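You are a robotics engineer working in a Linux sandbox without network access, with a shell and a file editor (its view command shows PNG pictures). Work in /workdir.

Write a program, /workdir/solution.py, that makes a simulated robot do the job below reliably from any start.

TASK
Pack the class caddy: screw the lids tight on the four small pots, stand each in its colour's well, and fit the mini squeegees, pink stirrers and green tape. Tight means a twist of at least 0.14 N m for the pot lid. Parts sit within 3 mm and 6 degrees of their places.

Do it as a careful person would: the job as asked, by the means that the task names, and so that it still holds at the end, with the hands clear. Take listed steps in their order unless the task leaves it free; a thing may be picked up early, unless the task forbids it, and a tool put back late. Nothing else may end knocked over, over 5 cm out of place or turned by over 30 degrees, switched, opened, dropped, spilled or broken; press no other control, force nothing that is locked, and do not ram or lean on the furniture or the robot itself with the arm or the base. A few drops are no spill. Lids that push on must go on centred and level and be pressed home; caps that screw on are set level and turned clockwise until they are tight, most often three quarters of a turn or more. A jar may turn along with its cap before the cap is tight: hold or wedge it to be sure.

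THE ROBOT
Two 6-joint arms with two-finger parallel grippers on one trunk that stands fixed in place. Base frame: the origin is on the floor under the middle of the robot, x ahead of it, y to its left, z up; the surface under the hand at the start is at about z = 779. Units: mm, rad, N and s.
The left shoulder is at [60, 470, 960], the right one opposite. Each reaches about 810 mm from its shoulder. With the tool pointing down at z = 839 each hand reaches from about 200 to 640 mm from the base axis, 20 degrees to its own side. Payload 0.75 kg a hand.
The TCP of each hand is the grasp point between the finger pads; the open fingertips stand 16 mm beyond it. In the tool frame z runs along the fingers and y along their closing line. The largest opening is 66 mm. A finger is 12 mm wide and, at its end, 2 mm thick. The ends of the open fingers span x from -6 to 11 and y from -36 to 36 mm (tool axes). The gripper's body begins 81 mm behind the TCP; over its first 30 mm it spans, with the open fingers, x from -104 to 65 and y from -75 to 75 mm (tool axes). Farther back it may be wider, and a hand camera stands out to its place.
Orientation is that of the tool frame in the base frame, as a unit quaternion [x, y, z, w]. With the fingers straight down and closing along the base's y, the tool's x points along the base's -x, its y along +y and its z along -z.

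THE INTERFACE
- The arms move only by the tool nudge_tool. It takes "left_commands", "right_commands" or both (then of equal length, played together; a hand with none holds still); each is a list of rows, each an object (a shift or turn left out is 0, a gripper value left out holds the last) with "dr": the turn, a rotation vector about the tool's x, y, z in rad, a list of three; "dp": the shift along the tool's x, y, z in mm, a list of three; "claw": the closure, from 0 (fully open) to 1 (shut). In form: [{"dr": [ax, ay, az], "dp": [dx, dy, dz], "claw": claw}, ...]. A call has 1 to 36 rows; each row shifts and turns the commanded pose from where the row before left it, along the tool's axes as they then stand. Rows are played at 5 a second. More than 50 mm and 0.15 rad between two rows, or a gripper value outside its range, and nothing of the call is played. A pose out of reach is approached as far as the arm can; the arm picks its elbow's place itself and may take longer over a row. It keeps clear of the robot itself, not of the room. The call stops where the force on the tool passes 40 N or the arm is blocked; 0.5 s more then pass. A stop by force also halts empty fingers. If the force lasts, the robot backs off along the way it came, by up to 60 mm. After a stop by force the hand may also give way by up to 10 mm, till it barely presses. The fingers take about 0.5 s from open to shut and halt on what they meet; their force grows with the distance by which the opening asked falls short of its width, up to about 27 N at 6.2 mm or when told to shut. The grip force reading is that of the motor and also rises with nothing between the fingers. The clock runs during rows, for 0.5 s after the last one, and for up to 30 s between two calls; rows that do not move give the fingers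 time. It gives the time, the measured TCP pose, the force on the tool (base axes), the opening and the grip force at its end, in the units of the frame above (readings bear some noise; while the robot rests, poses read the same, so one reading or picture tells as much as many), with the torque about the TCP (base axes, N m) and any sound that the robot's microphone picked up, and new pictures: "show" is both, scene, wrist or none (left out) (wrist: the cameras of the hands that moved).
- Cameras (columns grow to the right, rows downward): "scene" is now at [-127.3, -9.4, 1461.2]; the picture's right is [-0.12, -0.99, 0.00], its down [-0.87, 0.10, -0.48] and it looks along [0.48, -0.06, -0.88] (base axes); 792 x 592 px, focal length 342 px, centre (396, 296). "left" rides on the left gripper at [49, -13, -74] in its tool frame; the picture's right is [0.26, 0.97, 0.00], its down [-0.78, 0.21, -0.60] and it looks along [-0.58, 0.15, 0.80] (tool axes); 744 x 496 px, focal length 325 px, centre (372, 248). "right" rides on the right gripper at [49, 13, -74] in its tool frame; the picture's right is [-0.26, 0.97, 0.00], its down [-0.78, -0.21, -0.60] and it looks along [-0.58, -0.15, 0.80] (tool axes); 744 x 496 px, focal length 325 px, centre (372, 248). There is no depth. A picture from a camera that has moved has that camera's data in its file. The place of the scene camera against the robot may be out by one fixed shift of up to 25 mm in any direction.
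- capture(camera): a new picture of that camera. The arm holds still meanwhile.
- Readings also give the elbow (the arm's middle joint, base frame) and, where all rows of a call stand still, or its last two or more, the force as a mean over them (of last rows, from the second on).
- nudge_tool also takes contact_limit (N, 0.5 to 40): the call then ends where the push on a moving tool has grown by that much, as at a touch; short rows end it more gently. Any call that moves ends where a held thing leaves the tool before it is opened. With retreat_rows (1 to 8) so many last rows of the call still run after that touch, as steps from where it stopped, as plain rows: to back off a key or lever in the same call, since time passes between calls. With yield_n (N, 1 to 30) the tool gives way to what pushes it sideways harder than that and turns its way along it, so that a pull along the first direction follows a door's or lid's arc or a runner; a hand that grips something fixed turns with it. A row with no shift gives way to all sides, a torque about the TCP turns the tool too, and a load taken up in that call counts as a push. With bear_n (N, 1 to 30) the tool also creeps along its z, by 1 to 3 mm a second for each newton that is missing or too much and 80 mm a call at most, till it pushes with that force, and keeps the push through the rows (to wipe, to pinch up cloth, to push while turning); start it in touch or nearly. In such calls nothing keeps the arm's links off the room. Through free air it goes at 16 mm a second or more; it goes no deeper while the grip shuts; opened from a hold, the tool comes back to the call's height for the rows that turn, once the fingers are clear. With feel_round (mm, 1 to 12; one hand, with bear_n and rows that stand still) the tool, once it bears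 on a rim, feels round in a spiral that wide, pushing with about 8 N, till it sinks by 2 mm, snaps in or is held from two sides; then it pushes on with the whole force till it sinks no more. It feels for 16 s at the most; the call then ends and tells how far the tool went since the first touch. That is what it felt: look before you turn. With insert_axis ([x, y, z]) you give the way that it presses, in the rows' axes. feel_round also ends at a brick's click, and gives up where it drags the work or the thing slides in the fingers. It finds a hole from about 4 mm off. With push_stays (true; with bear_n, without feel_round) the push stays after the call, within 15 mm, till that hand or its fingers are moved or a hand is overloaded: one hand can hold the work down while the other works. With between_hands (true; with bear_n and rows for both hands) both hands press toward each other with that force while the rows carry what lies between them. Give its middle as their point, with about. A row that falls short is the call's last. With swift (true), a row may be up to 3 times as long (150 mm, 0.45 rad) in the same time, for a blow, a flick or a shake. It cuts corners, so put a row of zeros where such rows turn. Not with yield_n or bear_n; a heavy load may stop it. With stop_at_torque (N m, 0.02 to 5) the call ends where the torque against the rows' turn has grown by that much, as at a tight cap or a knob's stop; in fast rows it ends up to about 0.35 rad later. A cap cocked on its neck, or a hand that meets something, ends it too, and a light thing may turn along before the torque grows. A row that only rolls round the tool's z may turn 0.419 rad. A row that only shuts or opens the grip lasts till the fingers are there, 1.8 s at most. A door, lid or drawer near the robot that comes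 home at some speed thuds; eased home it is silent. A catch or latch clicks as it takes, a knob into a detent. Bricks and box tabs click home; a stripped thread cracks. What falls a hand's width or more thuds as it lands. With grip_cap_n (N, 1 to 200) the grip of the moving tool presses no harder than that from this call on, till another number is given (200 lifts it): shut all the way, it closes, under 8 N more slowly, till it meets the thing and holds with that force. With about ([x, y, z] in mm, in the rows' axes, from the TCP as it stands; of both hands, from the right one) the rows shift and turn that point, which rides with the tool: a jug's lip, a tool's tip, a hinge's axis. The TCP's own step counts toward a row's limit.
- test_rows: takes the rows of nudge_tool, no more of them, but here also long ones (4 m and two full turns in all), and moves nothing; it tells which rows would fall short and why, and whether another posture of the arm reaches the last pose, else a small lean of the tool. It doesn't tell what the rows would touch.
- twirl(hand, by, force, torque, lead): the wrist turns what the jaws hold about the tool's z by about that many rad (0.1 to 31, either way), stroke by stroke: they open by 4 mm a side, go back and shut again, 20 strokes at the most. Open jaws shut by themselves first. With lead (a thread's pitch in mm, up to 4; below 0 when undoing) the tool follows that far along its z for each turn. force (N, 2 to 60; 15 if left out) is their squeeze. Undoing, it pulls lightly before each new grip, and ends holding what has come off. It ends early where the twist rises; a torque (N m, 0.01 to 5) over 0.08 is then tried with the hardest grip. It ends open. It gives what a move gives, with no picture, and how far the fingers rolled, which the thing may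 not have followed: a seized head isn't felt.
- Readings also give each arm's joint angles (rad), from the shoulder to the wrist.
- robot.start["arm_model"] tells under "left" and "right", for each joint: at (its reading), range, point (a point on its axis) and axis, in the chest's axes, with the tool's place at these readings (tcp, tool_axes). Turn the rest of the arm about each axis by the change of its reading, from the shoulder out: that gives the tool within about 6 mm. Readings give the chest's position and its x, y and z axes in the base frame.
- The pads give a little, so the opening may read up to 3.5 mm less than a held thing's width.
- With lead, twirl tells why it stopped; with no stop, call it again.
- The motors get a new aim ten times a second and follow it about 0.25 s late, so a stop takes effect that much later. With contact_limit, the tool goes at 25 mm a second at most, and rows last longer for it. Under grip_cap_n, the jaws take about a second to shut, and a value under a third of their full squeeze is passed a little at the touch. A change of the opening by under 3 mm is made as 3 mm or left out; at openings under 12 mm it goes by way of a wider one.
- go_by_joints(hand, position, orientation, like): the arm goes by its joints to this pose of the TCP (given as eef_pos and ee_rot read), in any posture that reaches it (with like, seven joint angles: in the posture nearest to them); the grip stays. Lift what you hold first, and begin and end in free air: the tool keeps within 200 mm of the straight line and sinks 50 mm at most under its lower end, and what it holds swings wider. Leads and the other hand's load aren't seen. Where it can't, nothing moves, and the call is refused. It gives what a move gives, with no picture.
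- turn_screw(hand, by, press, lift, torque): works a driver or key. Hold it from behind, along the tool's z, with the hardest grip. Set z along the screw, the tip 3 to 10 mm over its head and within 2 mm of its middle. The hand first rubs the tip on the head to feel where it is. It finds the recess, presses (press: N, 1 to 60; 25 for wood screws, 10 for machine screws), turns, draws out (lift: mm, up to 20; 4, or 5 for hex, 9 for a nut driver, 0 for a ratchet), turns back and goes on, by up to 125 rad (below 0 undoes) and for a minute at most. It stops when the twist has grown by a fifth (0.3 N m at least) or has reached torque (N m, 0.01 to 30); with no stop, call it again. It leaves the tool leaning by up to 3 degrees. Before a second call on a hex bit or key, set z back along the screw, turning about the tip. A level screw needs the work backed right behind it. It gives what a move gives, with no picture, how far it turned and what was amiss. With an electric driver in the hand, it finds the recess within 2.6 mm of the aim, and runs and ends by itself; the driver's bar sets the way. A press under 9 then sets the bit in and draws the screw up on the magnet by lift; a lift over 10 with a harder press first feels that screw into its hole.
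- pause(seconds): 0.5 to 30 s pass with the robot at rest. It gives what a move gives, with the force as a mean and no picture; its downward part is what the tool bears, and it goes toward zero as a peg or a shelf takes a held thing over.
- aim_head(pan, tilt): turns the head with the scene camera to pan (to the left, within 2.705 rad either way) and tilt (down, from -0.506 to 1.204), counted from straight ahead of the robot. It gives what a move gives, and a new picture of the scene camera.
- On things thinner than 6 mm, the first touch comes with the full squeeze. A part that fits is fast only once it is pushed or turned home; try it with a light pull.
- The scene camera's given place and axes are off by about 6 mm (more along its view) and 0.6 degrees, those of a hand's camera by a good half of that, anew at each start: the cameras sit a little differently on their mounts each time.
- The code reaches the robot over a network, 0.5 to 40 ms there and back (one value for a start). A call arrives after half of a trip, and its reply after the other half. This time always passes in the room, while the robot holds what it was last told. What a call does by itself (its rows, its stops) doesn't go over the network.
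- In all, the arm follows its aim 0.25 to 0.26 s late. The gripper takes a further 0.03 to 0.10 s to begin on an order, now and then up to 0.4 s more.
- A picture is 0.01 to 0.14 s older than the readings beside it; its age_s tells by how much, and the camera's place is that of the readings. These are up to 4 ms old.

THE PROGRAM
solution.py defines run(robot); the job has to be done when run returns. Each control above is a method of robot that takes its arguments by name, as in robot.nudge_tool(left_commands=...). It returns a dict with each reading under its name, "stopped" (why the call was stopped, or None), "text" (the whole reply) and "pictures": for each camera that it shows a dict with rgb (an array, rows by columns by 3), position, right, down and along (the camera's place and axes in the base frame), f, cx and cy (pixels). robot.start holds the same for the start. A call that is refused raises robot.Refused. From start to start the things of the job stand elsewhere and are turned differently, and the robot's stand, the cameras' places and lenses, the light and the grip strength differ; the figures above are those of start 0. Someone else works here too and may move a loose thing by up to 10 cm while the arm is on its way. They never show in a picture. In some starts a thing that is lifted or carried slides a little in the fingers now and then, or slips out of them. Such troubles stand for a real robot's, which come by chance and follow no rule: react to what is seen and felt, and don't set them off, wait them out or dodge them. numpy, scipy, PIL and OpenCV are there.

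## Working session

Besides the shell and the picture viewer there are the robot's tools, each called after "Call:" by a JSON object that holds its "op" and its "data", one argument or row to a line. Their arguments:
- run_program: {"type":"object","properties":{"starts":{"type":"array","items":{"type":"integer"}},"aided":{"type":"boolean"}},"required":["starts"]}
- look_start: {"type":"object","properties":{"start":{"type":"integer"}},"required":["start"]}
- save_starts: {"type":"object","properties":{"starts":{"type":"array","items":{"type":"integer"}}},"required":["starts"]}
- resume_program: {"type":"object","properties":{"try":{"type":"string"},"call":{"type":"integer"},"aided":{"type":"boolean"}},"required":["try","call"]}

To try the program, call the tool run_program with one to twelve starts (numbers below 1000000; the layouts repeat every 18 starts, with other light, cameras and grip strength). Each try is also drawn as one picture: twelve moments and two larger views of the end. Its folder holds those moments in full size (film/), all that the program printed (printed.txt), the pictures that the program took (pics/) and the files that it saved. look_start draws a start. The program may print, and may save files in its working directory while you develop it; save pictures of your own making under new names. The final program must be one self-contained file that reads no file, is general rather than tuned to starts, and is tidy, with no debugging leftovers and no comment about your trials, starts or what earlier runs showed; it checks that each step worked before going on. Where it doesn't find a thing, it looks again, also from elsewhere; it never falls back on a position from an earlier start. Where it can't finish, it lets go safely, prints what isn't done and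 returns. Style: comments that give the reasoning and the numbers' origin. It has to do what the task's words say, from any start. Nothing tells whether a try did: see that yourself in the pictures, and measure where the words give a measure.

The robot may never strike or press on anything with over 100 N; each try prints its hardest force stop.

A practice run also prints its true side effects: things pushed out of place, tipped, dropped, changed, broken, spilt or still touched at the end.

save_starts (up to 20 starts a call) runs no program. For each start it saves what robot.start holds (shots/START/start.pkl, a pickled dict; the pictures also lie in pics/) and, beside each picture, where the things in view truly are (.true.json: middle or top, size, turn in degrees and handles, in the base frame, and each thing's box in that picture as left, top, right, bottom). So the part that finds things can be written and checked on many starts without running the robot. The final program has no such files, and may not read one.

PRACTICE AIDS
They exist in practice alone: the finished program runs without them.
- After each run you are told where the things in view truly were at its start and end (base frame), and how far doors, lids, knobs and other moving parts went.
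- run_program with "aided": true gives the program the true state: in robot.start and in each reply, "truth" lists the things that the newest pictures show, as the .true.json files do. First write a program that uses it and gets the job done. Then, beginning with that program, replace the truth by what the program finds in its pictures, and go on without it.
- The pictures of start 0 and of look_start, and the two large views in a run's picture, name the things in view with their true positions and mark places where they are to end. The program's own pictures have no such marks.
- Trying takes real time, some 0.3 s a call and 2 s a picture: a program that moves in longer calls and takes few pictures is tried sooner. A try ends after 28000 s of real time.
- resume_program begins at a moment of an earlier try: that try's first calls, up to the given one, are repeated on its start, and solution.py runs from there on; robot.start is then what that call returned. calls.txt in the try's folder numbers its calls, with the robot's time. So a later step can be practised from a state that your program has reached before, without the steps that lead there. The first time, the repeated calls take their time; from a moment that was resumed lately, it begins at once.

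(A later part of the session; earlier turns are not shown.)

```bash
cd /workdir; cat dev/src/d_shapes.py dev/src/e_view.py
```

```text
# ---------------------------------------------------------------------------------------------
# The things, as measured in close pictures
# ---------------------------------------------------------------------------------------------

TABLE = 779.0
COLOURS = ("red", "yellow", "white", "blue")

# The caddy's frame lies in the middle of its top, x from the red well to the blue, y to the back.
CADDY_SIZE = np.array([250.0, 125.0, 22.0])
CADDY_TOP = TABLE + CADDY_SIZE[Z]
WELLS = {colour: (x, -28.0) for colour, x in zip(COLOURS, (-90.0, -30.0, 30.0, 90.0))}
RING_RADIUS = 28.0  # outer edge of the painted ring round a well
SLOTS = {"squeegee": [(-95.0, 38.0), (-45.0, 38.0)], "stirrer": [(68.0, 38.0), (103.0, 38.0)]}
SLOT_SIZE = {"squeegee": (37.0, 5.7), "stirrer": (8.7, 4.7)}
PEG, PEG_RADIUS, PEG_HEIGHT = (15.0, 38.0), 12.0, 20.0
HOLE_DEPTH = 15.0

# The drying block's frame is in the middle of its top too, x from the squeegees to the stirrers.
BLOCK_SIZE = np.array([104.0, 90.0, 29.0])
BLOCK_SLOTS = {"squeegee": [(-24.0, -25.0), (-24.0, 25.0)], "stirrer": [(33.0, -25.0), (33.0, 25.0)]}
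BLOCK_DEPTH = 24.0


def circle(radius, z, count=48):
    angles = np.linspace(0, 2 * np.pi, count, endpoint=False)
    return np.stack([radius * np.cos(angles), radius * np.sin(angles), np.full(count, z)], 1)


def drum(radius, low, high, chamfer=0.0):
    ends = [circle(radius - chamfer, low), circle(radius - chamfer, high)] if chamfer else []
    return np.vstack([circle(radius, low + chamfer), circle(radius, high - chamfer)] + ends)


def slab(*levels):
    """A flat convex part from its (width, thickness, height) at several levels."""
    return np.array([[x * width / 2, y * thickness / 2, z] for width, thickness, z in levels
                     for x in (-1, 1) for y in (-1, 1)])


class Box:
    """An obstacle: a box whose upright edges may be rounded, up to a cylinder."""

    def __init__(self, pose, low, high, rounded=False):
        self.into = inverse(pose @ shift(*np.add(low, high) / 2))
        self.half, self.top = np.subtract(high, low) / 2, (pose @ shift(*high))[Z, 3]
        self.radius = min(self.half[:2]) if rounded else 0.0

    def distance(self, points):
        beyond = np.abs(points @ self.into[:3, :3].T + self.into[:3, 3]) - self.half
        x, y, z = beyond[..., X] + self.radius, beyond[..., Y] + self.radius, beyond[..., Z]
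        side = np.hypot(np.maximum(x, 0), np.maximum(y, 0)) + np.minimum(np.maximum(x, y), 0) - self.radius
        return np.hypot(np.maximum(side, 0), np.maximum(z, 0)) + np.minimum(np.maximum(side, z), 0)


class Shape:
    """A thing's form as convex parts, given upright from its foot. Its own frame is at the
    height where it is gripped, and x is the way across which it is gripped."""

    def __init__(self, parts, grip_height, is_round, lying_tilt=np.pi / 2):
        self.parts = [part - [0, 0, grip_height] for part in parts]
        self.points = np.vstack(self.parts)
        self.grip_height, self.is_round = grip_height, is_round
        self.width = 2 * self.points[:, X].max()
        self.radius = length(self.points).max()
        self.upright, self.lying = self.resting(np.eye(4)), self.resting(turn(X, lying_tilt))
        self.alike = spins(24 if is_round else 2)  # turns that leave it looking the same

    def boxes(self, pose):
        return [Box(pose, part.min(0), part.max(0), self.is_round) for part in self.parts]

    def foot(self, pose):
        """Height of the lowest point."""
        return carry(pose, self.points)[..., Z].min(-1)

    def resting(self, attitude, level=TABLE):
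        """The attitude (a turn), set down on a surface."""
        return shift(z=level - self.foot(attitude)) @ attitude


LID = Shape([drum(22.7, 0, 12, 0.8)], 6, True)
OPEN_POT = Shape([drum(22, 0, 27, 1.5), drum(20.25, 26, 36)], 17, True)
SHUT_POT = Shape([drum(22, 0, 27, 1.5), drum(22.7, 27, 39, 0.8)], 33, True)
TAPE = Shape([drum(20.6, 0, 15)], 7.5, True)
CADDY = Shape([slab((*CADDY_SIZE[:2], 0), CADDY_SIZE)], CADDY_SIZE[Z], False)
PEG_SHAPE = Shape([drum(PEG_RADIUS, 0, PEG_HEIGHT)], 10, True)
# Lying, a squeegee rests on its blade's end and its thicker handle, 0.06 rad off level.
SQUEEGEE = Shape([slab((34, 1.2, 0), (36, 4.3, 5), (36, 4.3, 39)),
                  slab((33.4, 6.2, 39), (35.4, 6.2, 40), (33.4, 8.2, 40), (35.4, 6.2, 51), (33.4, 8.2, 51), (33.4, 6.2, 52))],
                 45, False, np.pi / 2 - 0.06)
STIRRER = Shape([slab((7.85, 3.8, 0), (7.85, 3.8, 53.2)),
                 slab(*[(width, 3.8, z) for width, z in ((7.85, 52.2), (15.6, 60.2), (15.6, 78.8), (14.4, 81.2),
                                                         (11, 83.2), (6, 84.5), (0.5, 85))])], 69, False)


# ---------------------------------------------------------------------------------------------
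# Pictures
# ---------------------------------------------------------------------------------------------

# A pixel's tone is three log ratios: blue to red, green to both of these, and its brightness to
# the table's. The table's wood also serves as the white balance. These are bounds on the tones.
WOOD, WOOD_BOUNDS = np.array([-0.5, 0, 0]), np.array([(-0.95, -0.12, 4.45), (-0.3, 0.1, 5.5)])
TONES = {"red": ((-9, -9, -9), (-0.6, -0.2, -0.25)), "yellow": ((-9, 0.13, -9), (-0.42, 9, 9)),
         "white": ((-0.32, -0.1, -0.2), (0.05, 0.1, 9)), "blue": ((0.04, -0.12, -0.7), (9, 0.14, 9)),
         "lid": ((-0.7, -0.14, -9), (0.35, 0.12, -0.38)), "tape": ((-0.55, 0.14, -9), (0.15, 9, 9)),
         "squeegee": ((0.1, 0.14, -9), (9, 9, 9)), "stirrer": ((-0.95, -9, -0.95), (0, -0.15, 9))}
WORK_AREA = np.array([450, 0, TABLE, 360])  # a disc of table within reach: its middle and radius


def finger_wedges(width):
    """Hulls of the two fingers as their camera sees them, in the tool frame."""
    sections = [((-3, 10), 2.5, 16.5), ((-13, 31), 24, -55)]  # span in x, thickness, z
    return [np.array([[x, side * (width / 2 + y), z] for span, thickness, z in sections
                      for x in span for y in (0, thickness)]) for side in (-1, 1)]


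class View:
    """A picture with the pose of its camera, and a mask of what is hidden in it."""

    def __init__(self, picture, camera):
        self.rgb = picture["rgb"]
        self.colour = cv2.GaussianBlur(self.rgb.astype(np.float32), (0, 0), 0.6)
        self.focal = picture["f"]
        self.centre = np.array([picture["cx"], picture["cy"]]) - 0.5  # pixels count from their middles
        self.hidden = np.zeros(self.rgb.shape[:2], np.uint8)
        self.camera = camera
        red, green, blue = np.moveaxis(np.log(self.colour + 12), -1, 0)  # 12 keeps grain out of the darks
        tone = np.dstack([blue - red, green - (red + blue) / 2, (red + green + blue) / 3])
        probes = np.mgrid[:tone.shape[1]:4, :tone.shape[0]:4].reshape(2, -1).T
        places, tones = self.at_height(probes, TABLE), tone[probes[:, 1], probes[:, 0]]
        is_wood = np.all((tones > WOOD_BOUNDS[0]) & (tones < WOOD_BOUNDS[1]), 1)
        is_wood &= length(places - WORK_AREA[:3]) < WORK_AREA[3]
        cast = np.median(tones[is_wood] if is_wood.any() else WOOD_BOUNDS, 0) - WOOD
        unclipped = np.clip((255 - self.colour.max(-1, keepdims=True)) / 50, [0, 0, 1], 1)  # glare has no cast
        self.tone = tone - cast * unclipped
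        self.likenesses = {}

    def likeness(self, name):
        """For each pixel, from 0 to 1, whether it has this colour."""
        if name not in self.likenesses:
            low, high = TONES[name]
            inside = np.minimum(self.tone - low, high - self.tone) / [0.12, 0.08, 0.3]
            self.likenesses[name] = np.clip(0.5 + inside.min(-1), 0, 1).astype(np.float32)
        return self.likenesses[name]

    def project(self, points, pose=np.eye(4)):
        seen = carry(inverse(self.camera) @ pose, points)
        return seen[..., :2] / np.maximum(seen[..., 2:], 1.0) * self.focal + self.centre

    def at_height(self, pixels, z):
        rays = np.insert((pixels - self.centre) / self.focal, 2, 1.0, -1) @ self.camera[:3, :3].T
        return origin(self.camera) + rays * (z - self.camera[Z, 3]) / np.minimum(rays[..., 2:], -1e-3)

    def hull(self, points, pose=np.eye(4)):
        return cv2.convexHull(np.clip(self.project(points, pose), -4000, 4000).round().astype(np.int32))

    def hide(self, points, pose, margin=3):
        hull = self.hull(points, pose)
        cv2.fillConvexPoly(self.hidden, hull, 1)
        cv2.polylines(self.hidden, [hull], True, 1, 2 * margin)

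    def without(self, things, margin=3):
        """The same view with these things hidden too."""
        view = copy.copy(self)
        view.hidden = self.hidden.copy()
        for thing in things:
            view.hide(thing.shape.points, thing.pose, margin)
        return view

    def shows(self, pixels):
        rows, columns = self.hidden.shape
        inside = np.all((pixels > 3) & (pixels < [columns - 4, rows - 4]), -1)
        return inside & (sample(self.hidden, pixels, cv2.INTER_NEAREST) == 0)


def hand_view(arm):
    view = View(arm.robot.capture(camera=arm.side)["pictures"][arm.side], arm.camera(arm.q))
    for wedge in finger_wedges(arm.width):
        view.hide(wedge, arm.pose)
    view.hidden[int(0.8 * len(view.hidden)):] = 1  # the fingers' roots fill the lowest fifth
    return view


def sample(image, pixels, method=cv2.INTER_LINEAR):
    rows = pixels.astype(np.float32).reshape(-1, pixels.shape[-2], 2)
    values = [cv2.remap(image, batch, None, method, borderMode=cv2.BORDER_REPLICATE)
              for batch in np.array_split(rows, len(rows) // 30000 + 1)]  # remap takes 32767 rows at most
    return np.concatenate(values).reshape(pixels.shape[:-1] + image.shape[2:])


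def strongest_step(image, pixels, normals, span, contrast):
    """Search across an outline for the edge: where it is, to a part of a pixel, and how strong.
    contrast rates the colour steps (inside less outside) along each line of search."""
    offsets = np.arange(-span - 1, span + 1.01, 0.5)
    profile = sample(image, pixels[:, None] + offsets[:, None] * normals[:, None])
    score = contrast(profile[:, :-2] - profile[:, 2:])
    best, each = np.argmax(score[:, 1:-1], 1) + 1, np.arange(len(pixels))
    before, peak, after = score[each, best - 1], score[each, best], score[each, best + 1]
    offset = offsets[best + 1] + 0.25 * (before - after) / np.minimum(before - 2 * peak + after, -1e-6)
    is_peak = (peak >= before) & (peak >= after)
    return pixels + np.where(is_peak, offset, 0)[:, None] * normals, np.where(is_peak, peak, 0)


class Fit:
    """A model's pose, fitted to edges in a view. find_edges(pose, span) gives the model's points
    in view, the edges found for them, the normals there and the weights (0: no edge). spread says
    how far the pose may differ from the guess, as a step in the guess's axes."""

    def __init__(self, view, guess, spread, find_edges, spans, start=None):
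        pose = guess if start is None else start
        prior = np.diag(1 / np.square(spread))
        self.support, self.count, self.information = 0.0, 0, np.zeros((6, 6))
        nudges = np.array([step_pose(step) for step in 1e-4 * np.eye(6)])
        for span in spans:
            points, edges, normals, weights = find_edges(pose, span)
            if np.count_nonzero(weights) < 8:
                self.support, self.count = 0.0, 0
                break
            for _ in range(4):
                misfit = np.sum((view.project(points, pose) - edges) * normals, -1)
                slope = (np.sum((view.project(points, pose @ nudges) - edges) * normals, -1) - misfit).T / 1e-4
                # Cauchy weights shed edges that belong to something else.
                trust = weights / (1 + (misfit / (0.25 * span)) ** 2) / max(0.25 * span, 1.0) ** 2
                self.information = slope.T @ (trust[:, None] * slope)
                pull = slope.T @ (trust * misfit) + prior @ step_between(guess, pose)
                pose = pose @ step_pose(-np.linalg.solve(self.information + prior, pull))
            self.count = np.count_nonzero((weights > 0) & (np.abs(misfit) < 1.0))
            self.support = self.count / len(points)
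        self.pose = pose


# ---------------------------------------------------------------------------------------------
# Seeing the caddy
# ---------------------------------------------------------------------------------------------

# The way that red, green and blue change from the wood to each painted ring, and to a dark slot.
RING_STEPS = unit(np.array([[-0.15, -0.9, -0.3], [0.3, 0.55, 0.1], [0.3, 0.6, 1.1], [-0.3, 0.3, 1.1]]))
SLOT_STEP = unit(np.array([-1.0, -1.0, -0.8]))


def caddy_marks():
    """Points along the edges on the caddy's top, with outward normals and colour steps.
    The top's own outline is wood against wood, so it has no step (zero)."""
    marks = []
    for (x, y), step in zip(WELLS.values(), RING_STEPS):
        marks += [(RING_RADIUS * normal + [x, y, 0], normal, step) for normal in circle(1, 0)]
    oblongs = [(centre, SLOT_SIZE[kind], SLOT_STEP) for kind in SLOTS for centre in SLOTS[kind]]
    for centre, size, step in oblongs + [((0, 0), CADDY_SIZE, np.zeros(3))]:
        for along, side in itertools.product((X, Y), (-1, 1)):
            normal, half = side * np.eye(3)[1 - along], size[along] / 2 - 1.2  # keep off the corners
            middle = np.r_[centre, 0] + normal * size[1 - along] / 2
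            marks += [(middle + offset * np.eye(3)[along], normal, step)
                      for offset in np.linspace(-half, half, int(2 * np.sqrt(size[along])))]
    return [np.array(column) for column in zip(*marks)]


MARKS, MARK_NORMALS, MARK_STEPS = caddy_marks()
PAINTED = MARK_STEPS.any(1)


def best_caddy_pose(view, poses):
    """Of many poses, the one at which the rings and slots stand out most from the wood."""
    tone = cv2.GaussianBlur(np.log(view.colour + 12), (0, 0), 1.2)
    scores = []
    for batch in np.array_split(poses, len(poses) // 500 + 1):
        inner, outer = (view.project((MARKS + side * 2.2 * MARK_NORMALS)[PAINTED], batch) for side in (-1, 1))
        steps = np.sum((sample(tone, inner) - sample(tone, outer)) * MARK_STEPS[PAINTED], -1)
        scores.append(np.sum(np.clip(steps, -0.4, 0.4) * view.shows(inner), -1))
    return poses[np.argmax(np.concatenate(scores))]


def fit_caddy(view, guess, spread, start=None, spans=(8, 6, 4, 3, 2, 2), weights=np.ones(len(MARKS))):
    def find_edges(pose, span):
        pixels = view.project(MARKS, pose)
        along = unit(view.project(MARKS + 0.1 * np.cross(MARK_NORMALS, [0, 0, 1]), pose) - pixels)
        normals = np.stack([along[:, 1], -along[:, 0]], 1)
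        use = view.shows(pixels) & (weights > 0) & (PAINTED | (span <= 3))  # the outline is easily confused
        if not use.any():
            return MARKS[use], pixels[use], normals[use], weights[use]
        edges, strength = strongest_step(
            view.colour, pixels[use], normals[use], span,
            lambda steps: np.where(PAINTED[use, None], np.sum(steps * MARK_STEPS[use, None], -1), length(steps)))
        return MARKS[use], edges, normals[use], weights[use] * (strength > 6)  # 6 is above the grain

    return Fit(view, guess, np.array(spread, float), find_edges, spans, start)
```

```bash
cd /workdir; cat dev/src/f_sight.py dev/src/g_world.py
```

```text
# ---------------------------------------------------------------------------------------------
# Seeing the loose things
# ---------------------------------------------------------------------------------------------

def outline(view, thing, poses, count, floor):
    """For each part of a thing: points spread evenly along its outline in the view, their pixels,
    the outward normals, and which of them show (those below floor are inside a holder)."""
    directions = circle(1, 0, count)[:, :2].T
    extents = [view.project(part, poses) @ directions for part in thing.shape.parts]
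    for part, extent, tone in zip(thing.shape.parts, extents, thing.tones):
        corners = part[np.argmax(extent, -2)]
        sides = np.diff(view.project(np.concatenate([corners, corners[:, :1]], 1), poses), axis=1)
        ends = np.cumsum(length(sides), 1)
        along = ends[:, -1:] * (np.arange(count) + 0.5) / count
        side = np.arange(len(poses))[:, None], np.sum(ends[:, None] < along[..., None], -1)
        share = ((ends[side] - along) / np.maximum(length(sides)[side], 1e-9))[..., None]
        points = share * corners[side] + (1 - share) * np.roll(corners, -1, 1)[side]
        pixels = view.project(points, poses)
        shows = view.shows(pixels) & (carry(poses, points)[..., Z] > floor)
        for other in extents:
            if other is not extent and tone != "lid":  # a lid stands out against its pot too
                shows &= np.any(pixels @ directions > other.max(1)[:, None], -1)
        yield points, pixels, unit(sides[side])[..., ::-1] * [1, -1], shows


def match(view, thing, poses, floor=0.0):
    """How well a thing would fit at each pose, up to 1: its colour just inside its outline and
    not just outside. The worst half of the outline counts again, as the corner of something large
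    fits on one half only."""
    halves = np.array([np.roll(np.arange(24) < 12, first) for first in range(24)], float)
    scores = []
    for batch in np.array_split(poses, len(poses) // 1000 + 1):
        offset = np.maximum(2 * view.focal / length(origin(batch) - origin(view.camera)), 1.6)[:, None, None]
        parts = []
        for tone, (_, pixels, normals, shows) in zip(thing.tones, outline(view, thing, batch, 24, floor)):
            inner, outer = (sample(view.likeness(tone), pixels + k * offset * normals) for k in (-1, 1.3))
            by_half = (((inner - outer) * shows) @ halves + 0.3) / (shows @ halves + 1)  # unseen: a weak fit
            parts.append((by_half.mean(1) + by_half.min(1)) / 2)
        scores.append(np.mean(parts, 0))
    return np.concatenate(scores)


def worth_matching(view, thing, poses):
    """A quick test for many poses: is the thing's colour there at all?"""
    top = thing.shape.parts[-1]
    probes = 0.7 * top[::len(top) // 8] + 0.3 * top.mean(0)
    return sample(view.likeness(thing.tones[-1]), view.project(probes, poses)).mean(1) > 0.3


def fit_thing(view, thing, guess, spread, start=None, floor=0.0, spans=(9, 6, 4, 3, 2, 2)):
    # The colour's own step says precisely where an edge is, and the likeness that it is the right one.
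    images = [np.dstack([view.colour, cv2.GaussianBlur(view.likeness(tone), (0, 0), 1.5)]) for tone in thing.tones]

    def contrast(steps):
        return length(steps[..., :3]) * np.sqrt(np.clip(4 * steps[..., 3], 0, 1))

    def find_edges(pose, span):
        found = []
        for image, part in zip(images, outline(view, thing, pose[None], 96, floor)):
            points, pixels, normals, shows = (column[0] for column in part)
            edges, strength = strongest_step(image, pixels, normals, span, contrast)
            found.append([column[shows] for column in (points, edges, normals, 1.0 * (strength > 3))])
        return [np.concatenate(column) for column in zip(*found)]

    return Fit(view, guess, np.array(spread, float), find_edges, spans, start)


TABLE_GRID = grid((180, 760), (-560, 560), 4)  # all of the table that the arms can reach


def find_caddy(view):
    """The caddy anywhere on the table: likely places of its yellow ring, then any turn about those."""
    places = TABLE_GRID @ shift(z=CADDY_TOP)
    ring, beyond = (sample(view.likeness("yellow"), view.project(circle(radius, 0, 16), places)).mean(1)
                    for radius in (RING_RADIUS - 3, RING_RADIUS + 6))
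    poses = combine(places[np.argsort(beyond - ring)[:60]], spins(180)) @ inverse(shift(*WELLS["yellow"]))
    return best_caddy_pose(view, poses)


# ---------------------------------------------------------------------------------------------
# What stands where, and ways through it
# ---------------------------------------------------------------------------------------------

# The hand behind the fingers, in the tool frame (the task's figures, split up as the pictures
# show it): the fingers' rail, the cameras on either side of it, the motor and the wrist.
HAND_BOXES = [((-30, -75, -111), (42, 75, -81)), ((-104, -23, -138), (-30, 23, -94)),
              ((36, -35, -115), (66, 35, -74)), ((-35, -35, -215), (35, 35, -111))]
FINGERTIP = 16.0
FURNITURE = [Box(np.eye(4), (-500, -1500, 0), (1500, 1500, TABLE)),
             Box(np.eye(4), (-500, -1500, 0), (165, 1500, 836))]  # the robot's own platform
# The robot bars its hands from here, going by where it believes them to be (found with test_rows).
BARRED = Box(np.eye(4), (-500, -1500, 0), (180, 1500, 836))
HEADROOM = Box(np.eye(4), (0, -1500, 0), (1500, 1500, TABLE + 115))  # stirrers stand 90 mm high
PARKED = np.array([0.2, -0.15, 1.7, 0.0, 1.6, 0.0])  # high and aside, out of the head camera's sight
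PASSING_GAP = 18.0  # a fast arm strays by about a centimetre


def balls_filling(low, high, radius, margin):
    """Balls (x, y, z, radius) on a grid that fill a box."""
    low, high = np.asarray(low, float), np.asarray(high, float)
    radius = min(radius, np.min(high - low) / 2)
    axes = [np.linspace(a + radius, b - radius, int((b - a - 2 * radius) / (1.6 * radius) + 1.9))
            for a, b in zip(low, high)]
    return np.array([[*centre, radius + margin] for centre in itertools.product(*axes)])


BODY_BALLS = np.vstack([balls_filling(low, high, 35, 6) for low, high in HAND_BOXES])


def hand_balls(width):
    """The hand as balls. The fingers are wedges; their margin grows toward the wrist."""
    balls = [BODY_BALLS]
    for back, side in itertools.product((1.5, 6, 12, 20, 30, 42, 56, 72), (-1, 1)):
        half = 1 + 0.16 * back
        count = 4 if back < 25 else 3
        balls.append([[x, side * (width / 2 + half), FINGERTIP - back, half + 0.07 * back]
                      for x in np.linspace(-6 - 0.1 * back + half, 10.5 + 0.29 * back - half, count)])
    return np.vstack(balls)


def shape_balls(shape):
    balls = np.vstack([balls_filling(part.min(0), part.max(0), 8, 1) for part in shape.parts])
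    if shape.is_round:  # draw the corners in
        out = length(balls[:, :2])
        balls[:, :2] *= np.minimum((shape.width / 2 + 1 - balls[:, 3]) / np.maximum(out, 1), 1)[:, None]
    return balls


def gaps(poses, balls, boxes):
    """The least gap between the balls and each box (last axis), at each pose of the balls' frame."""
    centres = carry(poses, balls[:, :3])
    return np.stack([np.min(box.distance(centres) - balls[:, 3], -1) for box in boxes], -1)


class Thing:
    def __init__(self, kind, shape, colour=None):
        self.kind, self.shape, self.colour = kind, shape, colour
        self.name = f"{colour} {kind}" if colour else kind
        self.tones = [colour or kind] * len(shape.parts)
        self.pose = None  # None: not found
        self.grasp = None  # while it is held, its pose in the tool frame
        self.tight = False  # of a pot: its lid is on and tight
        self.seats = []  # where it may go, as poses in the caddy's frame
        self.slot = None  # while it stands in the drying block, its pose in the block's frame
        self.seat = None  # once it is in the caddy, its pose in the caddy's frame
        self.packed = False  # it has been seen to sit right there
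        self.false_leads = []  # poses at which it was seen from afar, but not from close by

    def reshape(self, shape):
        """A pot has gained or lost its lid."""
        self.pose = self.pose @ shift(z=shape.grip_height - self.shape.grip_height)
        self.shape, self.tones = shape, [self.colour, "lid" if shape is SHUT_POT else self.colour]

    def clearest(self):
        """What to look for: of a shut pot the lid, as its well has the pot's own colour."""
        return Thing("lid", LID) if self.shape is SHUT_POT else self

    def floor(self):
        """The level below which it is hidden in its holder."""
        if self.seat is not None and self.kind != "tape":
            return CADDY_TOP + 1.5
        return 0.0 if self.slot is None else TABLE + BLOCK_SIZE[Z] + 1.5


class World:
    def __init__(self, arms):
        self.arms = arms
        self.caddy = self.block = None
        self.area = None  # the part of the table that is known to be good for putting things down
        self.pots = [Thing("pot", OPEN_POT, colour) for colour in COLOURS]
        self.lids = [Thing("lid", LID) for _ in COLOURS]
        self.squeegees = [Thing("squeegee", SQUEEGEE) for _ in SLOTS["squeegee"]]
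        self.stirrers = [Thing("stirrer", STIRRER) for _ in SLOTS["stirrer"]]
        self.tape = Thing("tape", TAPE)
        self.tape.seats = [shift(*PEG, TAPE.grip_height)]
        for pot in self.pots:
            pot.seats = [shift(*WELLS[pot.colour], SHUT_POT.grip_height - HOLE_DEPTH)]
        for parts in self.squeegees, self.stirrers:
            kind, height = parts[0].kind, parts[0].shape.grip_height
            seats = [shift(*slot, height - HOLE_DEPTH) for slot in SLOTS[kind]]
            for part, slot in zip(parts, BLOCK_SLOTS[kind]):
                part.seats, part.slot = seats, shift(*slot, height - BLOCK_DEPTH)

    @property
    def things(self):
        return self.pots + self.lids + self.squeegees + self.stirrers + [self.tape]

    def standing(self, but=()):
        """The things that are known to be on the table or in a holder."""
        return [thing for thing in self.things if thing.pose is not None and thing.grasp is None and thing not in but]

    def set_caddy(self, pose):
        self.caddy = flat(pose, CADDY_TOP)
        for thing in self.things:
            if thing.seat is not None:
                thing.pose = self.caddy @ thing.seat

    def set_block(self, pose):
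        self.block = pose
        for thing in self.things:
            if thing.slot is not None:
                thing.pose = pose @ thing.slot

    def holders(self):
        boxes = [Box(pose, size * [-0.5, -0.5, -1], size * [0.5, 0.5, 0])
                 for pose, size in ((self.caddy, CADDY_SIZE), (self.block, BLOCK_SIZE)) if pose is not None]
        return boxes + ([] if self.caddy is None else PEG_SHAPE.boxes(self.caddy @ shift(*PEG, PEG_SHAPE.grip_height)))

    def obstacles(self, but=()):
        return FURNITURE + self.holders() + [box for thing in self.standing(but) for box in thing.shape.boxes(thing.pose)]

    def room(self, thing, poses):
        """The gap between a thing at these poses and all else on the table."""
        boxes = self.obstacles(but=[thing])[len(FURNITURE):]
        return gaps(poses, shape_balls(thing.shape), boxes).min(-1)

    def survey_area(self):
        """There is surely table between the things. Its front edge runs square to the robot."""
        points = np.vstack([carry(thing.pose, circle(22, 0)) for thing in self.standing()] + [carry(self.caddy, MARKS)])
        low, high = points.min(0), points.max(0)
        self.area = Delaunay(np.vstack([points[:, :2], [[low[X] + 10, low[Y] + 10], [low[X] + 10, high[Y] - 10]]]))

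    def over_table(self, points):
        """Whether all these points (last but one axis) lie over that area."""
        return np.all(self.area.find_simplex(points[..., :2]) >= 0, -1)

    def other(self, arm):
        return self.arms[arm is self.arms[0]]

    @staticmethod
    def balls(arm):
        """The hand, with what it holds."""
        if arm.load is None:
            return hand_balls(arm.width)
        load = shape_balls(arm.load.shape)
        return np.vstack([hand_balls(arm.width), np.c_[carry(arm.load.grasp, load[:, :3]), load[:, 3]]])

    @staticmethod
    def arm_boxes(arm, q):
        tool, finger = arm.tool(q), arm.width / 2
        return ([Box(tool, low, high) for low, high in HAND_BOXES]
                + [Box(tool, (-14, -finger - 26, -81), (34, finger + 26, -25)),
                   Box(tool, (-10, -finger - 15, -25), (22, finger + 15, FINGERTIP)),
                   Box(arm.elbow(q), (-40, -40, -40), (40, 40, FOREARM + 40), rounded=True)])

    def travel(self, arm, goal, extra=()):
        """Take an arm to these joint angles by the lowest way that passes everything. Going
        straight in joint space keeps it within its ranges; low, a thing that slips out falls least."""
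        if not reached(goal):
            raise Setback(f"the {arm.side} arm does not reach there")
        balls, other = self.balls(arm), self.other(arm)
        boxes = self.obstacles() + self.arm_boxes(other, other.q) + list(extra)
        if other.load is not None:
            boxes += other.load.shape.boxes(other.pose @ other.load.grasp)
        ends = arm.tool(np.array([arm.q, goal]))
        heights = origin(ends)[:, Z]
        ways = [np.array([arm.q, goal])]
        for rise in (0, 15, 30, 50, 75, 105, 140, 180):
            raised = arm.solve(shift(z=heights.max() + rise - heights) @ ends, pull_in=True)
            ways += [np.array([arm.q, *raised, goal])] if reached(raised).all() else []
        best, best_lack = None, np.inf
        for way in ways:
            path = np.vstack([np.linspace(a, b, int(np.abs(b - a).max() / 0.025) + 2) for a, b in zip(way, way[1:])])
            poses = arm.tool(path)
            gap = np.c_[gaps(poses, balls, boxes), gaps(arm.believed(path), hand_balls(arm.width), [BARRED])]
            run = np.r_[0, np.cumsum(length(np.diff(origin(poses), axis=0)))][:, None]
            # Near its ends the way may be as close to something as the ends themselves are.
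            needed = np.minimum(np.minimum(gap[0] + 0.3 * run, gap[-1] + 0.3 * (run[-1] - run)) - 2, PASSING_GAP)
            lack = np.max(needed - gap)
            if lack < best_lack and np.all(gap > np.minimum(needed, 4)):
                best, best_lack = way, lack
            if best_lack <= 0:
                break
        if best is None:
            raise Setback(f"the {arm.side} arm has no free way")
        # The arm trails its aim and would cut the corners, so each leg is a move of its own.
        for before, q in zip(best, best[1:]):
            if np.abs(q - before).max() > 0.001:
                arm.follow([q], pace=0.7 if arm.load else 1.0)

    def viewpoints(self, arm, point, scatter, distances, count=1500):
        """Postures, well above everything, from which a point shows over the fingers."""
        random = np.random.default_rng(0)
        draw = lambda low, high: random.uniform(low, high, count)
        target = point + scatter * np.stack([draw(-0.4, 0.4), draw(-1, 1), np.zeros(count)], 1)
        heading = np.arctan2(*(target - arm.shoulder)[:, [Y, X]].T) + draw(-1.2, 1.2)
        tool = turn(Z, heading) @ turn(Y, -draw(-0.3, 0.9)) @ DOWN @ turn(Z, draw(-2.8, 2.8))
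        sight = unit(np.array([0, -0.4, 1])) * draw(*distances)[:, None]  # the picture's upper middle
        tool[:, :3, 3] = target - carry(tool @ arm.mount, sight[:, None])[:, 0]
        q, other = arm.solve(tool), self.other(arm)
        clear = gaps(tool, hand_balls(OPEN), [HEADROOM] + self.arm_boxes(other, other.q)).min(-1) > 10
        return q[reached(q) & clear & (np.abs(q[:, SWIVEL]) < 1.4) & (q[:, WRIST] > 0.4)]

    def look_down_on(self, point, arms, distances):
        """The steepest view of a point that one of these hands can get."""
        ways = [(apart(arm.camera(q), shift(*point)), arm, q) for arm in arms
                for q in self.viewpoints(arm, point, 20, distances)]
        if not ways:
            raise Setback("no hand can look there")
        _, arm, q = min(ways, key=lambda way: way[0])
        self.park(self.other(arm))
        self.travel(arm, q, [HEADROOM])
        return hand_view(arm)

    def park(self, arm):
        if not is_parked(arm):
            self.travel(arm, parked(arm))


def parked(arm):
    return PARKED * [-np.sign(arm.shoulder[Y]), 1, 1, 1, 1, 1]


def is_parked(arm):
    return np.abs(arm.q - parked(arm)).max() < 0.1


def flat(pose, z):
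    """A pose laid level at a given height."""
    return shift(*origin(pose)[:2], z) @ turn(Z, yaw_of(pose))
```

```bash
cd /workdir; cat dev/src/h_calib.py dev/src/i_survey.py dev/src/j_plan.py
```

```text
# ---------------------------------------------------------------------------------------------
# Calibration
# ---------------------------------------------------------------------------------------------

class Calibration:
    """The arms' readings are out by up to 25 mm and 8 degrees, but in the same way all through a
    job. Each hand looks at the caddy from several postures, and the errors of both arms are
    fitted together with the caddy's place, so that all these looks agree."""

    LOOKS = 8  # six numbers each, for an arm's 17 unknowns
    CADDY_SPREAD = np.array([15, 15, 0.04])  # the head camera's doubt in x, y and yaw
    LOOK_FLOOR = np.array([0.25, 0.25, 0.25, 0.002, 0.002, 0.0015])  # no look is trusted beyond this

    def __init__(self, world):
        self.world, self.first_caddy = world, world.caddy
        self.looks = {arm: [] for arm in world.arms}
        self.unknowns = np.zeros(2 * len(ERROR_SPREAD) + 3)  # each in units of its spread
        self.covariance = np.eye(len(self.unknowns))
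        self.random = np.random.default_rng(0)

    def adopt(self, unknowns):
        for arm, errors in zip(self.world.arms, unknowns[:-3].reshape(2, -1)):
            arm.set_errors(errors * ERROR_SPREAD)
        x, y, yaw = unknowns[-3:] * self.CADDY_SPREAD
        self.world.caddy = self.first_caddy @ shift(x, y) @ turn(Z, yaw)

    def expected(self, arm, q):
        return inverse(arm.camera(q)) @ self.world.caddy

    def slopes(self, arm, q):
        """How the caddy, as seen from these postures, changes with each unknown."""
        before, columns = self.expected(arm, q), []
        for change in 1e-3 * np.eye(len(self.unknowns)):
            self.adopt(self.unknowns + change)
            columns.append(step_between(before, self.expected(arm, q)) / 1e-3)
        self.adopt(self.unknowns)
        return np.stack(columns, -1)

    def misfits(self, unknowns):
        self.adopt(unknowns)
        rows = [unknowns]
        for arm, looks in self.looks.items():
            if looks:
                q, seen, weights = map(np.array, zip(*looks))
                rows.append((weights @ step_between(seen, self.expected(arm, q))[..., None]).ravel())
        return np.concatenate(rows)

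    def look(self, arm):
        view = hand_view(arm)
        slope = self.slopes(arm, arm.q)
        doubt = slope @ self.covariance @ slope.T + np.diag(np.square(4 * self.LOOK_FLOOR))
        steps = self.random.multivariate_normal(np.zeros(6), 2 * doubt, 15000)
        tries = shift(*steps[:, :3].T) @ turn(X, steps[:, 3]) @ turn(Y, steps[:, 4]) @ turn(Z, steps[:, 5])
        start = best_caddy_pose(view, self.world.caddy @ tries)
        fit = fit_caddy(view, self.world.caddy, [40, 40, 40, 0.2, 0.2, 0.2], start)
        if fit.support < 0.6 or fit.count < 100:
            return False
        doubt = np.linalg.inv(fit.information) + np.diag(np.square(self.LOOK_FLOOR))
        self.looks[arm].append((arm.q, inverse(view.camera) @ fit.pose, np.linalg.inv(np.linalg.cholesky(doubt))))
        solution = least_squares(self.misfits, self.unknowns, loss="soft_l1", f_scale=2, max_nfev=12)
        self.unknowns, self.covariance = solution.x, np.linalg.inv(solution.jac.T @ solution.jac)
        self.adopt(self.unknowns)
        return True

    def run(self):
        for arm in self.world.arms:
            postures = self.world.viewpoints(arm, origin(self.world.caddy @ shift(y=-15)), 50, (190, 290))
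            for _ in range(2 * self.LOOKS):
                if len(self.looks[arm]) == self.LOOKS or not len(postures):
                    break
                # The next posture is the one with most to tell, for the way that it takes.
                slopes = self.slopes(arm, postures) / self.LOOK_FLOOR[:, None]
                gain = np.linalg.slogdet(np.eye(6) + slopes @ self.covariance @ np.swapaxes(slopes, 1, 2))[1]
                best = np.argmax(gain - 0.3 * np.abs(postures - arm.q).max(1))
                self.world.travel(arm, postures[best], [HEADROOM])
                postures = np.delete(postures, best, 0)
                self.look(arm)
            self.world.park(arm)
            if len(self.looks[arm]) < self.LOOKS - 2:
                raise Setback(f"the {arm.side} hand could not make out the caddy")
        if np.sqrt(np.mean(np.square(self.misfits(self.unknowns)))) > 3:
            raise Setback("the looks at the caddy disagree; it may have been moved")


# ---------------------------------------------------------------------------------------------
# Surveying the table
# ---------------------------------------------------------------------------------------------

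class Survey:
    """Keeps the world's picture of the table up to date, to within a few mm."""

    HEAD_AIMS = [(0.0, 0.95), (0.3, 0.85), (-0.3, 0.85)]  # pan and tilt
    CADDY_SPREAD = [20, 20, 15, 0.012, 0.012, 0.05]  # the head camera's error, as the task gives it
    SURE, FOUND, STILL_THERE = 0.45, 0.26, 0.12  # matches; bare table gives about 0

    def __init__(self, robot, world):
        self.robot, self.world = robot, world
        self.head_aim, self.head_error = self.HEAD_AIMS[0], np.eye(4)

    def head_view(self):
        for arm in self.world.arms:
            self.world.park(arm)
        picture = self.robot.aim_head(pan=self.head_aim[0], tilt=self.head_aim[1])["pictures"]["scene"]
        return View(picture, self.head_error @ camera_reading(picture))

    def begin(self):
        """Find the caddy, calibrate the arms on it, and bring the head camera into line with them."""
        self.head_error = np.eye(4)
        for self.head_aim in self.HEAD_AIMS:
            view = self.head_view()
            fit = fit_caddy(view, find_caddy(view), self.CADDY_SPREAD, spans=(3, 2, 2, 2))
            if fit.support > 0.6:
                break
        else:
            raise Setback("the caddy is not in sight")
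        middle = view.at_height(view.project(np.zeros((1, 3)), fit.pose), CADDY_TOP)[0]
        self.world.set_caddy(shift(*middle) @ turn(Z, yaw_of(fit.pose)))
        Calibration(self.world).run()
        fit = fit_caddy(self.head_view(), fit.pose, self.CADDY_SPREAD, spans=(3, 2, 2, 2))
        if fit.support < 0.6:
            raise Setback("the caddy was moved during the calibration")
        self.head_error = self.world.caddy @ inverse(fit.pose)

    def update(self):
        """Look over the table with the head. What it misses, the hands look for from above."""
        world, view = self.world, self.head_view()
        self.check_caddy(view)
        for thing in world.things:
            if thing.slot is not None and thing.pose is None and world.block is not None:
                thing.pose = world.block @ thing.slot
            if thing.packed: say('  packed',thing.name,self.still_there(view, thing)) if not self.still_there(view, thing) else 0
        loose = [thing for thing in world.things if thing.seat is None and thing.grasp is None]
        lost = [thing for thing in loose if not self.still_there(view, thing)]
        racked = [thing for thing in loose if thing.slot is not None]
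        if racked and all(thing in lost for thing in racked) and self.find_block(view, racked):
            lost = [thing for thing in lost if thing not in racked]
        near = {thing: world.caddy if thing.pose is None else thing.pose for thing in lost}
        for thing in lost:
            thing.pose = None
        scores = dict.fromkeys(lost, -np.inf)
        for view in itertools.chain([view], self.hand_views()):
            for thing in lost:
                scores[thing] = self.locate(view, thing, near[thing], scores[thing])
            lost = [thing for thing in lost if thing.pose is None or thing.false_leads and scores[thing] < self.SURE]
            if not lost:
                break
        if world.area is None:
            world.survey_area()

    def hand_views(self):
        for arm in self.world.arms:
            side = np.sign(arm.shoulder[Y])
            for x, y in (-130, 40), (-110, 230), (70, 210):  # round the caddy, on the arm's side
                with suppress(Setback):
                    point = np.r_[origin(self.world.caddy)[:2] + [x, side * y], TABLE]
                    yield self.world.look_down_on(point, [arm], (260, 340))

    def check_caddy(self, view):
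        world, spread = self.world, [20, 20, 0.5, 0.003, 0.003, 0.1]
        fit = fit_caddy(view.without(world.standing(), 1), world.caddy, spread, spans=(2, 2, 2))
        if fit.support < 0.6:
            poses = world.caddy @ combine(grid((-120, 120), (-120, 120), 4), turn(Z, np.linspace(-0.3, 0.3, 13)))
            moved = fit_caddy(view, best_caddy_pose(view, poses), spread, spans=(3, 2, 2, 2))
            fit = max(fit, moved, key=lambda each: each.count)
        if np.abs(carry(fit.pose, MARKS) - carry(world.caddy, MARKS)).max() > 4:
            world.set_caddy(fit.pose)

    def still_there(self, view, thing):
        if thing.pose is None:
            return False
        poses = grid((-20, 20), (-20, 20), 4) @ thing.pose
        scores, near = match(view, thing.clearest() if thing.seat is not None else thing, poses, thing.floor()), apart(poses, thing.pose) < 9
        return scores[near].max() > max(self.STILL_THERE, 0.7 * scores.max())

    def find_block(self, view, racked):
        """The block is wood on wood, so it is found by the parts that stand in it."""
        top, first = TABLE + BLOCK_SIZE[Z], racked[0]
        places = TABLE_GRID @ shift(z=top + first.slot[Z, 3])
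        places = places[sample(view.likeness(first.kind), view.project(np.zeros((1, 3)), places))[:, 0] > 0.3]
        poses = combine(places, spins(72)) @ inverse(first.slot)
        for thing in racked:
            poses = poses[worth_matching(view, thing, poses @ thing.slot)] if len(poses) else poses
        if not len(poses):
            return False
        scores = np.mean([match(view, thing, poses @ thing.slot, top + 1.5) for thing in racked], 0)
        if self.world.block is not None:  # one or two parts say little about its turn
            scores -= 0.1 * np.abs(yaw_of(inverse(self.world.block) @ poses))
        if scores.max() < self.FOUND:
            return False
        self.world.set_block(poses[np.argmax(scores)])
        return True

    def locate(self, view, thing, near, to_beat):
        """Search the whole table for a thing, and give the best score so far. From afar a round thing
        looks alike standing or lying, so that is left to the close look before it is gripped."""
        world = self.world
        if thing.slot is not None and world.block is None:
            self.find_block(view, [part for part in world.things if part.slot is not None])
        if thing.slot is not None and (world.block is None or thing.pose is not None):
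            return to_beat
        attitudes = [thing.shape.upright] if thing.shape.is_round else spins(24) @ thing.shape.lying
        poses = np.concatenate([each[worth_matching(view, thing, each)] for each in (TABLE_GRID @ a for a in attitudes)])
        if not len(poses):
            return to_beat
        matches = match(view, thing, poses)
        # Of equal matches the nearer is the likelier, and one that has misled before the less likely.
        scores = matches - apart(poses, near) / 4000 - 0.15 * sum(apart(poses, lead) < 20 for lead in thing.false_leads)
        for best in np.argsort(-scores):
            if scores[best] > to_beat and matches[best] > self.FOUND and world.room(thing, poses[best]) > -8:
                thing.pose, thing.slot = poses[best], None
                return scores[best]
        return to_beat


# ---------------------------------------------------------------------------------------------
# Planning grips
# ---------------------------------------------------------------------------------------------
# Many a thing is out of reach of the arm that can get to its place, or can be gripped there only
# in another way than where it stands. It is then put down on the way and gripped anew.

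PAD = shift(0.5, 0, 9)  # where a thing is held: 7 mm from the fingertips, in the middle of the pads
UPRIGHT = frame(np.zeros(3), [[0, 1, 0], [1, 0, 0], [0, 0, -1]])  # a thing hanging straight in the fingers
GRASPS = PAD @ turn(Y, np.radians(np.arange(-67.5, 68, 7.5))) @ UPRIGHT
TIP_GAP = 1.5  # the fingertips keep this far off the surface
LOOK_BACK, LIFT = 48.0, 34.0  # room needed back along the fingers, for a look, and straight up
RELEASE = 7.0  # the fingers open by only this much to let go, so as not to push the neighbours
RELAY_COST = 8.0  # costs count roughly as so many per cent of risk
TIP_BALLS = hand_balls(40)[hand_balls(40)[:, Z] > 8]


def lean_of(grasp):
    """How far a held thing's foot points from the fingers' line toward the camera's side."""
    return np.arctan2(-grasp[..., X, Z], -grasp[..., Z, Z])


def any_grip(arm, grasp):
    return 0.0


def opening_for(thing):
    return min(thing.shape.width + (20 if thing.seat is None else RELEASE), OPEN)


def clear_of(tool, level):
    """The tool pose(s), raised where the fingertips would touch a surface."""
    lowest = np.min(carry(tool, TIP_BALLS[:, :3])[..., Z] - TIP_BALLS[:, 3], -1)
    return shift(z=np.maximum(level + TIP_GAP - lowest, 0)) @ tool


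def shortfall(value, enough):
    """A cost that rises from 0, where there is enough of something, to 6 where there is none."""
    return np.where(value > 0, 6 * np.square(np.maximum(1 - value / enough, 0)), np.inf)


def strain(arm, tools):
    """The cost of a posture near the joints' limits, the worst over the first axis."""
    q = arm.solve(tools)
    margins = np.minimum(q - JOINT_MIN, JOINT_MAX - q)
    cost = shortfall(margins - 0.03, 0.25).sum(-1).max(0) + np.square(q[0, ..., SWIVEL] / 1.5)
    return np.where(np.abs(q - q[0]).max((0, -1)) < 0.9, cost, np.inf)  # no flip of the wrist


def awkwardness(arm, tools, fair_tilt=0.8):
    """The cost of gripping or letting go at these poses, for the tool's tilt and the arm's strain."""
    tilts = np.pi - tilt_of(tools)
    costs = np.where(tilts < 1.2, np.square(tilts / fair_tilt), np.inf)
    costs[tilts < 1.2] += strain(arm, comings_and_goings(tools[tilts < 1.2])[:3])
    return costs


def crowding(arm, tools, width, boxes, level=TABLE):
    """The cost of coming close to things, the worst over the first axis. The body is farther
    from the camera's sight than the fingers are, so it gets more room."""
    boxes = [box for box in boxes if box.distance(origin(tools)).min() < 240]
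    fingers = gaps(tools, hand_balls(width)[len(BODY_BALLS):], boxes).min(0)
    body = gaps(tools, BODY_BALLS, boxes).min(0)
    barred = np.fmin.reduce(gaps(arm.believed(arm.solve(tools)), hand_balls(width), [BARRED]))
    enough = np.array([TIP_GAP if box.top <= level + 0.1 else 9 for box in boxes])  # the tips work just over level
    return (shortfall(fingers, enough) + shortfall(body - 2, 14)).sum(-1) + shortfall(barred[..., 0], 6)


def comings_and_goings(tool):
    return np.stack([tool, tool @ shift(z=-LOOK_BACK), shift(z=LIFT) @ tool, tool @ shift(z=-LOOK_BACK / 2)])


def best_grip(world, tools, width, boxes, level, extra=0.0):
    """Of many tool poses the easiest for either arm: its cost, the arm and the pose."""
    grips = []
    for arm in world.arms:
        costs = awkwardness(arm, tools) + extra
        open_ = costs < np.inf
        if open_.any():
            costs[open_] += crowding(arm, comings_and_goings(tools[open_]), width, boxes, level)
        grips.append((costs.min(), arm, tools.reshape(-1, 4, 4)[costs.argmin()]))
    return min(grips, key=lambda grip: grip[0])


def free_places(world, thing):
    """Where a thing can be put down, with a cost for standing close to others."""
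    shape = thing.shape
    spots = grid((180, 720), (-450, 450), 25 if shape.is_round else 35)
    places = spots @ shape.upright if shape.is_round else combine(spots, spins(12) @ shape.lying)
    places = places[world.over_table(carry(places, shape.points[::len(shape.points) // 16]))]
    for lead in [lead for other in world.things for lead in other.false_leads]:  # something may be there after all
        places = places[apart(places, lead) > 60]
    costs = shortfall(world.room(thing, places) - 6, 50)
    return places[costs < np.inf], costs[costs < np.inf]


class Leg:
    """The first leg of the best way to take a thing to a goal: which arm, and its tool's poses
    at the start and at the end. level is the surface at the goal, and preference(arm, grasp) an
    extra cost of arriving there like that. With rest, a held thing has to be put down first."""

    START, GOAL = 0, 1

    def __init__(self, world, thing, goal, level, preference, rest=False):
        hands = [(arm, grasp) for arm in world.arms for grasp in GRASPS]
        held = [(arm, thing.grasp) for arm in world.arms if arm.load is thing]
        hands += held
        relays, tolls = free_places(world, thing)
        if held and not thing.shape.is_round:  # held too straight to be laid flat, it is let go at a slant
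            slanted = relays @ turn(X, -0.55)
            relays = np.concatenate([relays, shift(z=TABLE - thing.shape.foot(slanted)) @ slanted])
            tolls = np.r_[tolls, tolls + 4 * RELAY_COST]
        places = np.concatenate([[thing.pose, goal], relays])
        tolls = np.r_[np.inf, 0, tolls + RELAY_COST]
        levels = np.r_[max(TABLE, thing.shape.foot(thing.pose)), level, np.full(len(relays), TABLE)]

        # Axes of tools and costs: place, hand, turn of the thing about its own axis.
        tools = np.stack([clear_of(places[:, None] @ thing.shape.alike @ inverse(grasp), levels[:, None])
                          for _, grasp in hands], 1)
        fair_tilt = 0.3 if thing.shape is OPEN_POT else 0.8
        costs = np.stack([awkwardness(arm, tools[:, i], fair_tilt) for i, (arm, _) in enumerate(hands)], 1)
        costs[self.GOAL] += [[preference(*hand)] for hand in hands]
        if held:
            costs[self.START], costs[self.START, -1] = np.inf, 0
            costs[self.GOAL, -1] += np.inf if rest else 0

        # Crowding is slow to reckon, so it is added only at places that a best route calls at.
        checked, boxes = {self.START} if held else set(), world.obstacles(but=[thing])
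        while True:
            route, hand = self.best_route(costs.min(-1), tolls, thing)
            if checked.issuperset(route):
                break
            for place, arm in itertools.product(set(route) - checked, world.arms):
                open_ = (costs[place] < np.inf) & [[each is arm] for each, _ in hands]
                width = thing.shape.width + RELEASE if place == self.GOAL else opening_for(thing)
                if open_.any():
                    costs[place][open_] += crowding(arm, comings_and_goings(tools[place][open_]), width, boxes, levels[place])
            checked.update(route)

        self.arm, self.is_last = hands[hand][0], route[1] == self.GOAL
        q = self.arm.q
        ends = []
        for place in route[len(held):2]:  # of equally good turns, the one that the arm is nearest to
            postures = np.nan_to_num(self.arm.solve(tools[place, hand]))
            spin = np.argmin(costs[place, hand] + 0.3 * np.abs(postures - q).max(-1))
            q = postures[spin]
            ends.append((tools[place, hand, spin], places[place] @ thing.shape.alike[spin]))
        (self.pick, _), (self.place, self.pose) = ends[0], ends[-1]

    def best_route(self, costs, tolls, thing):
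        to_go = np.where(np.arange(len(costs)) == self.GOAL, 0, np.inf)
        for _ in range(4):
            arriving = costs + (tolls + to_go)[:, None]
            leaving = costs + arriving.min(0)
            to_go = leaving.min(1)
            to_go[self.GOAL] = 0
        if to_go[self.START] == np.inf:
            raise Setback(f"no grip takes the {thing.name} to its place")
        route = [self.START]
        while route[-1] != self.GOAL:
            route.append(np.argmin(arriving[:, np.argmin(leaving[route[-1]])]))
        self.cost = to_go[self.START]
        return route, np.argmin(leaving[self.START])
```

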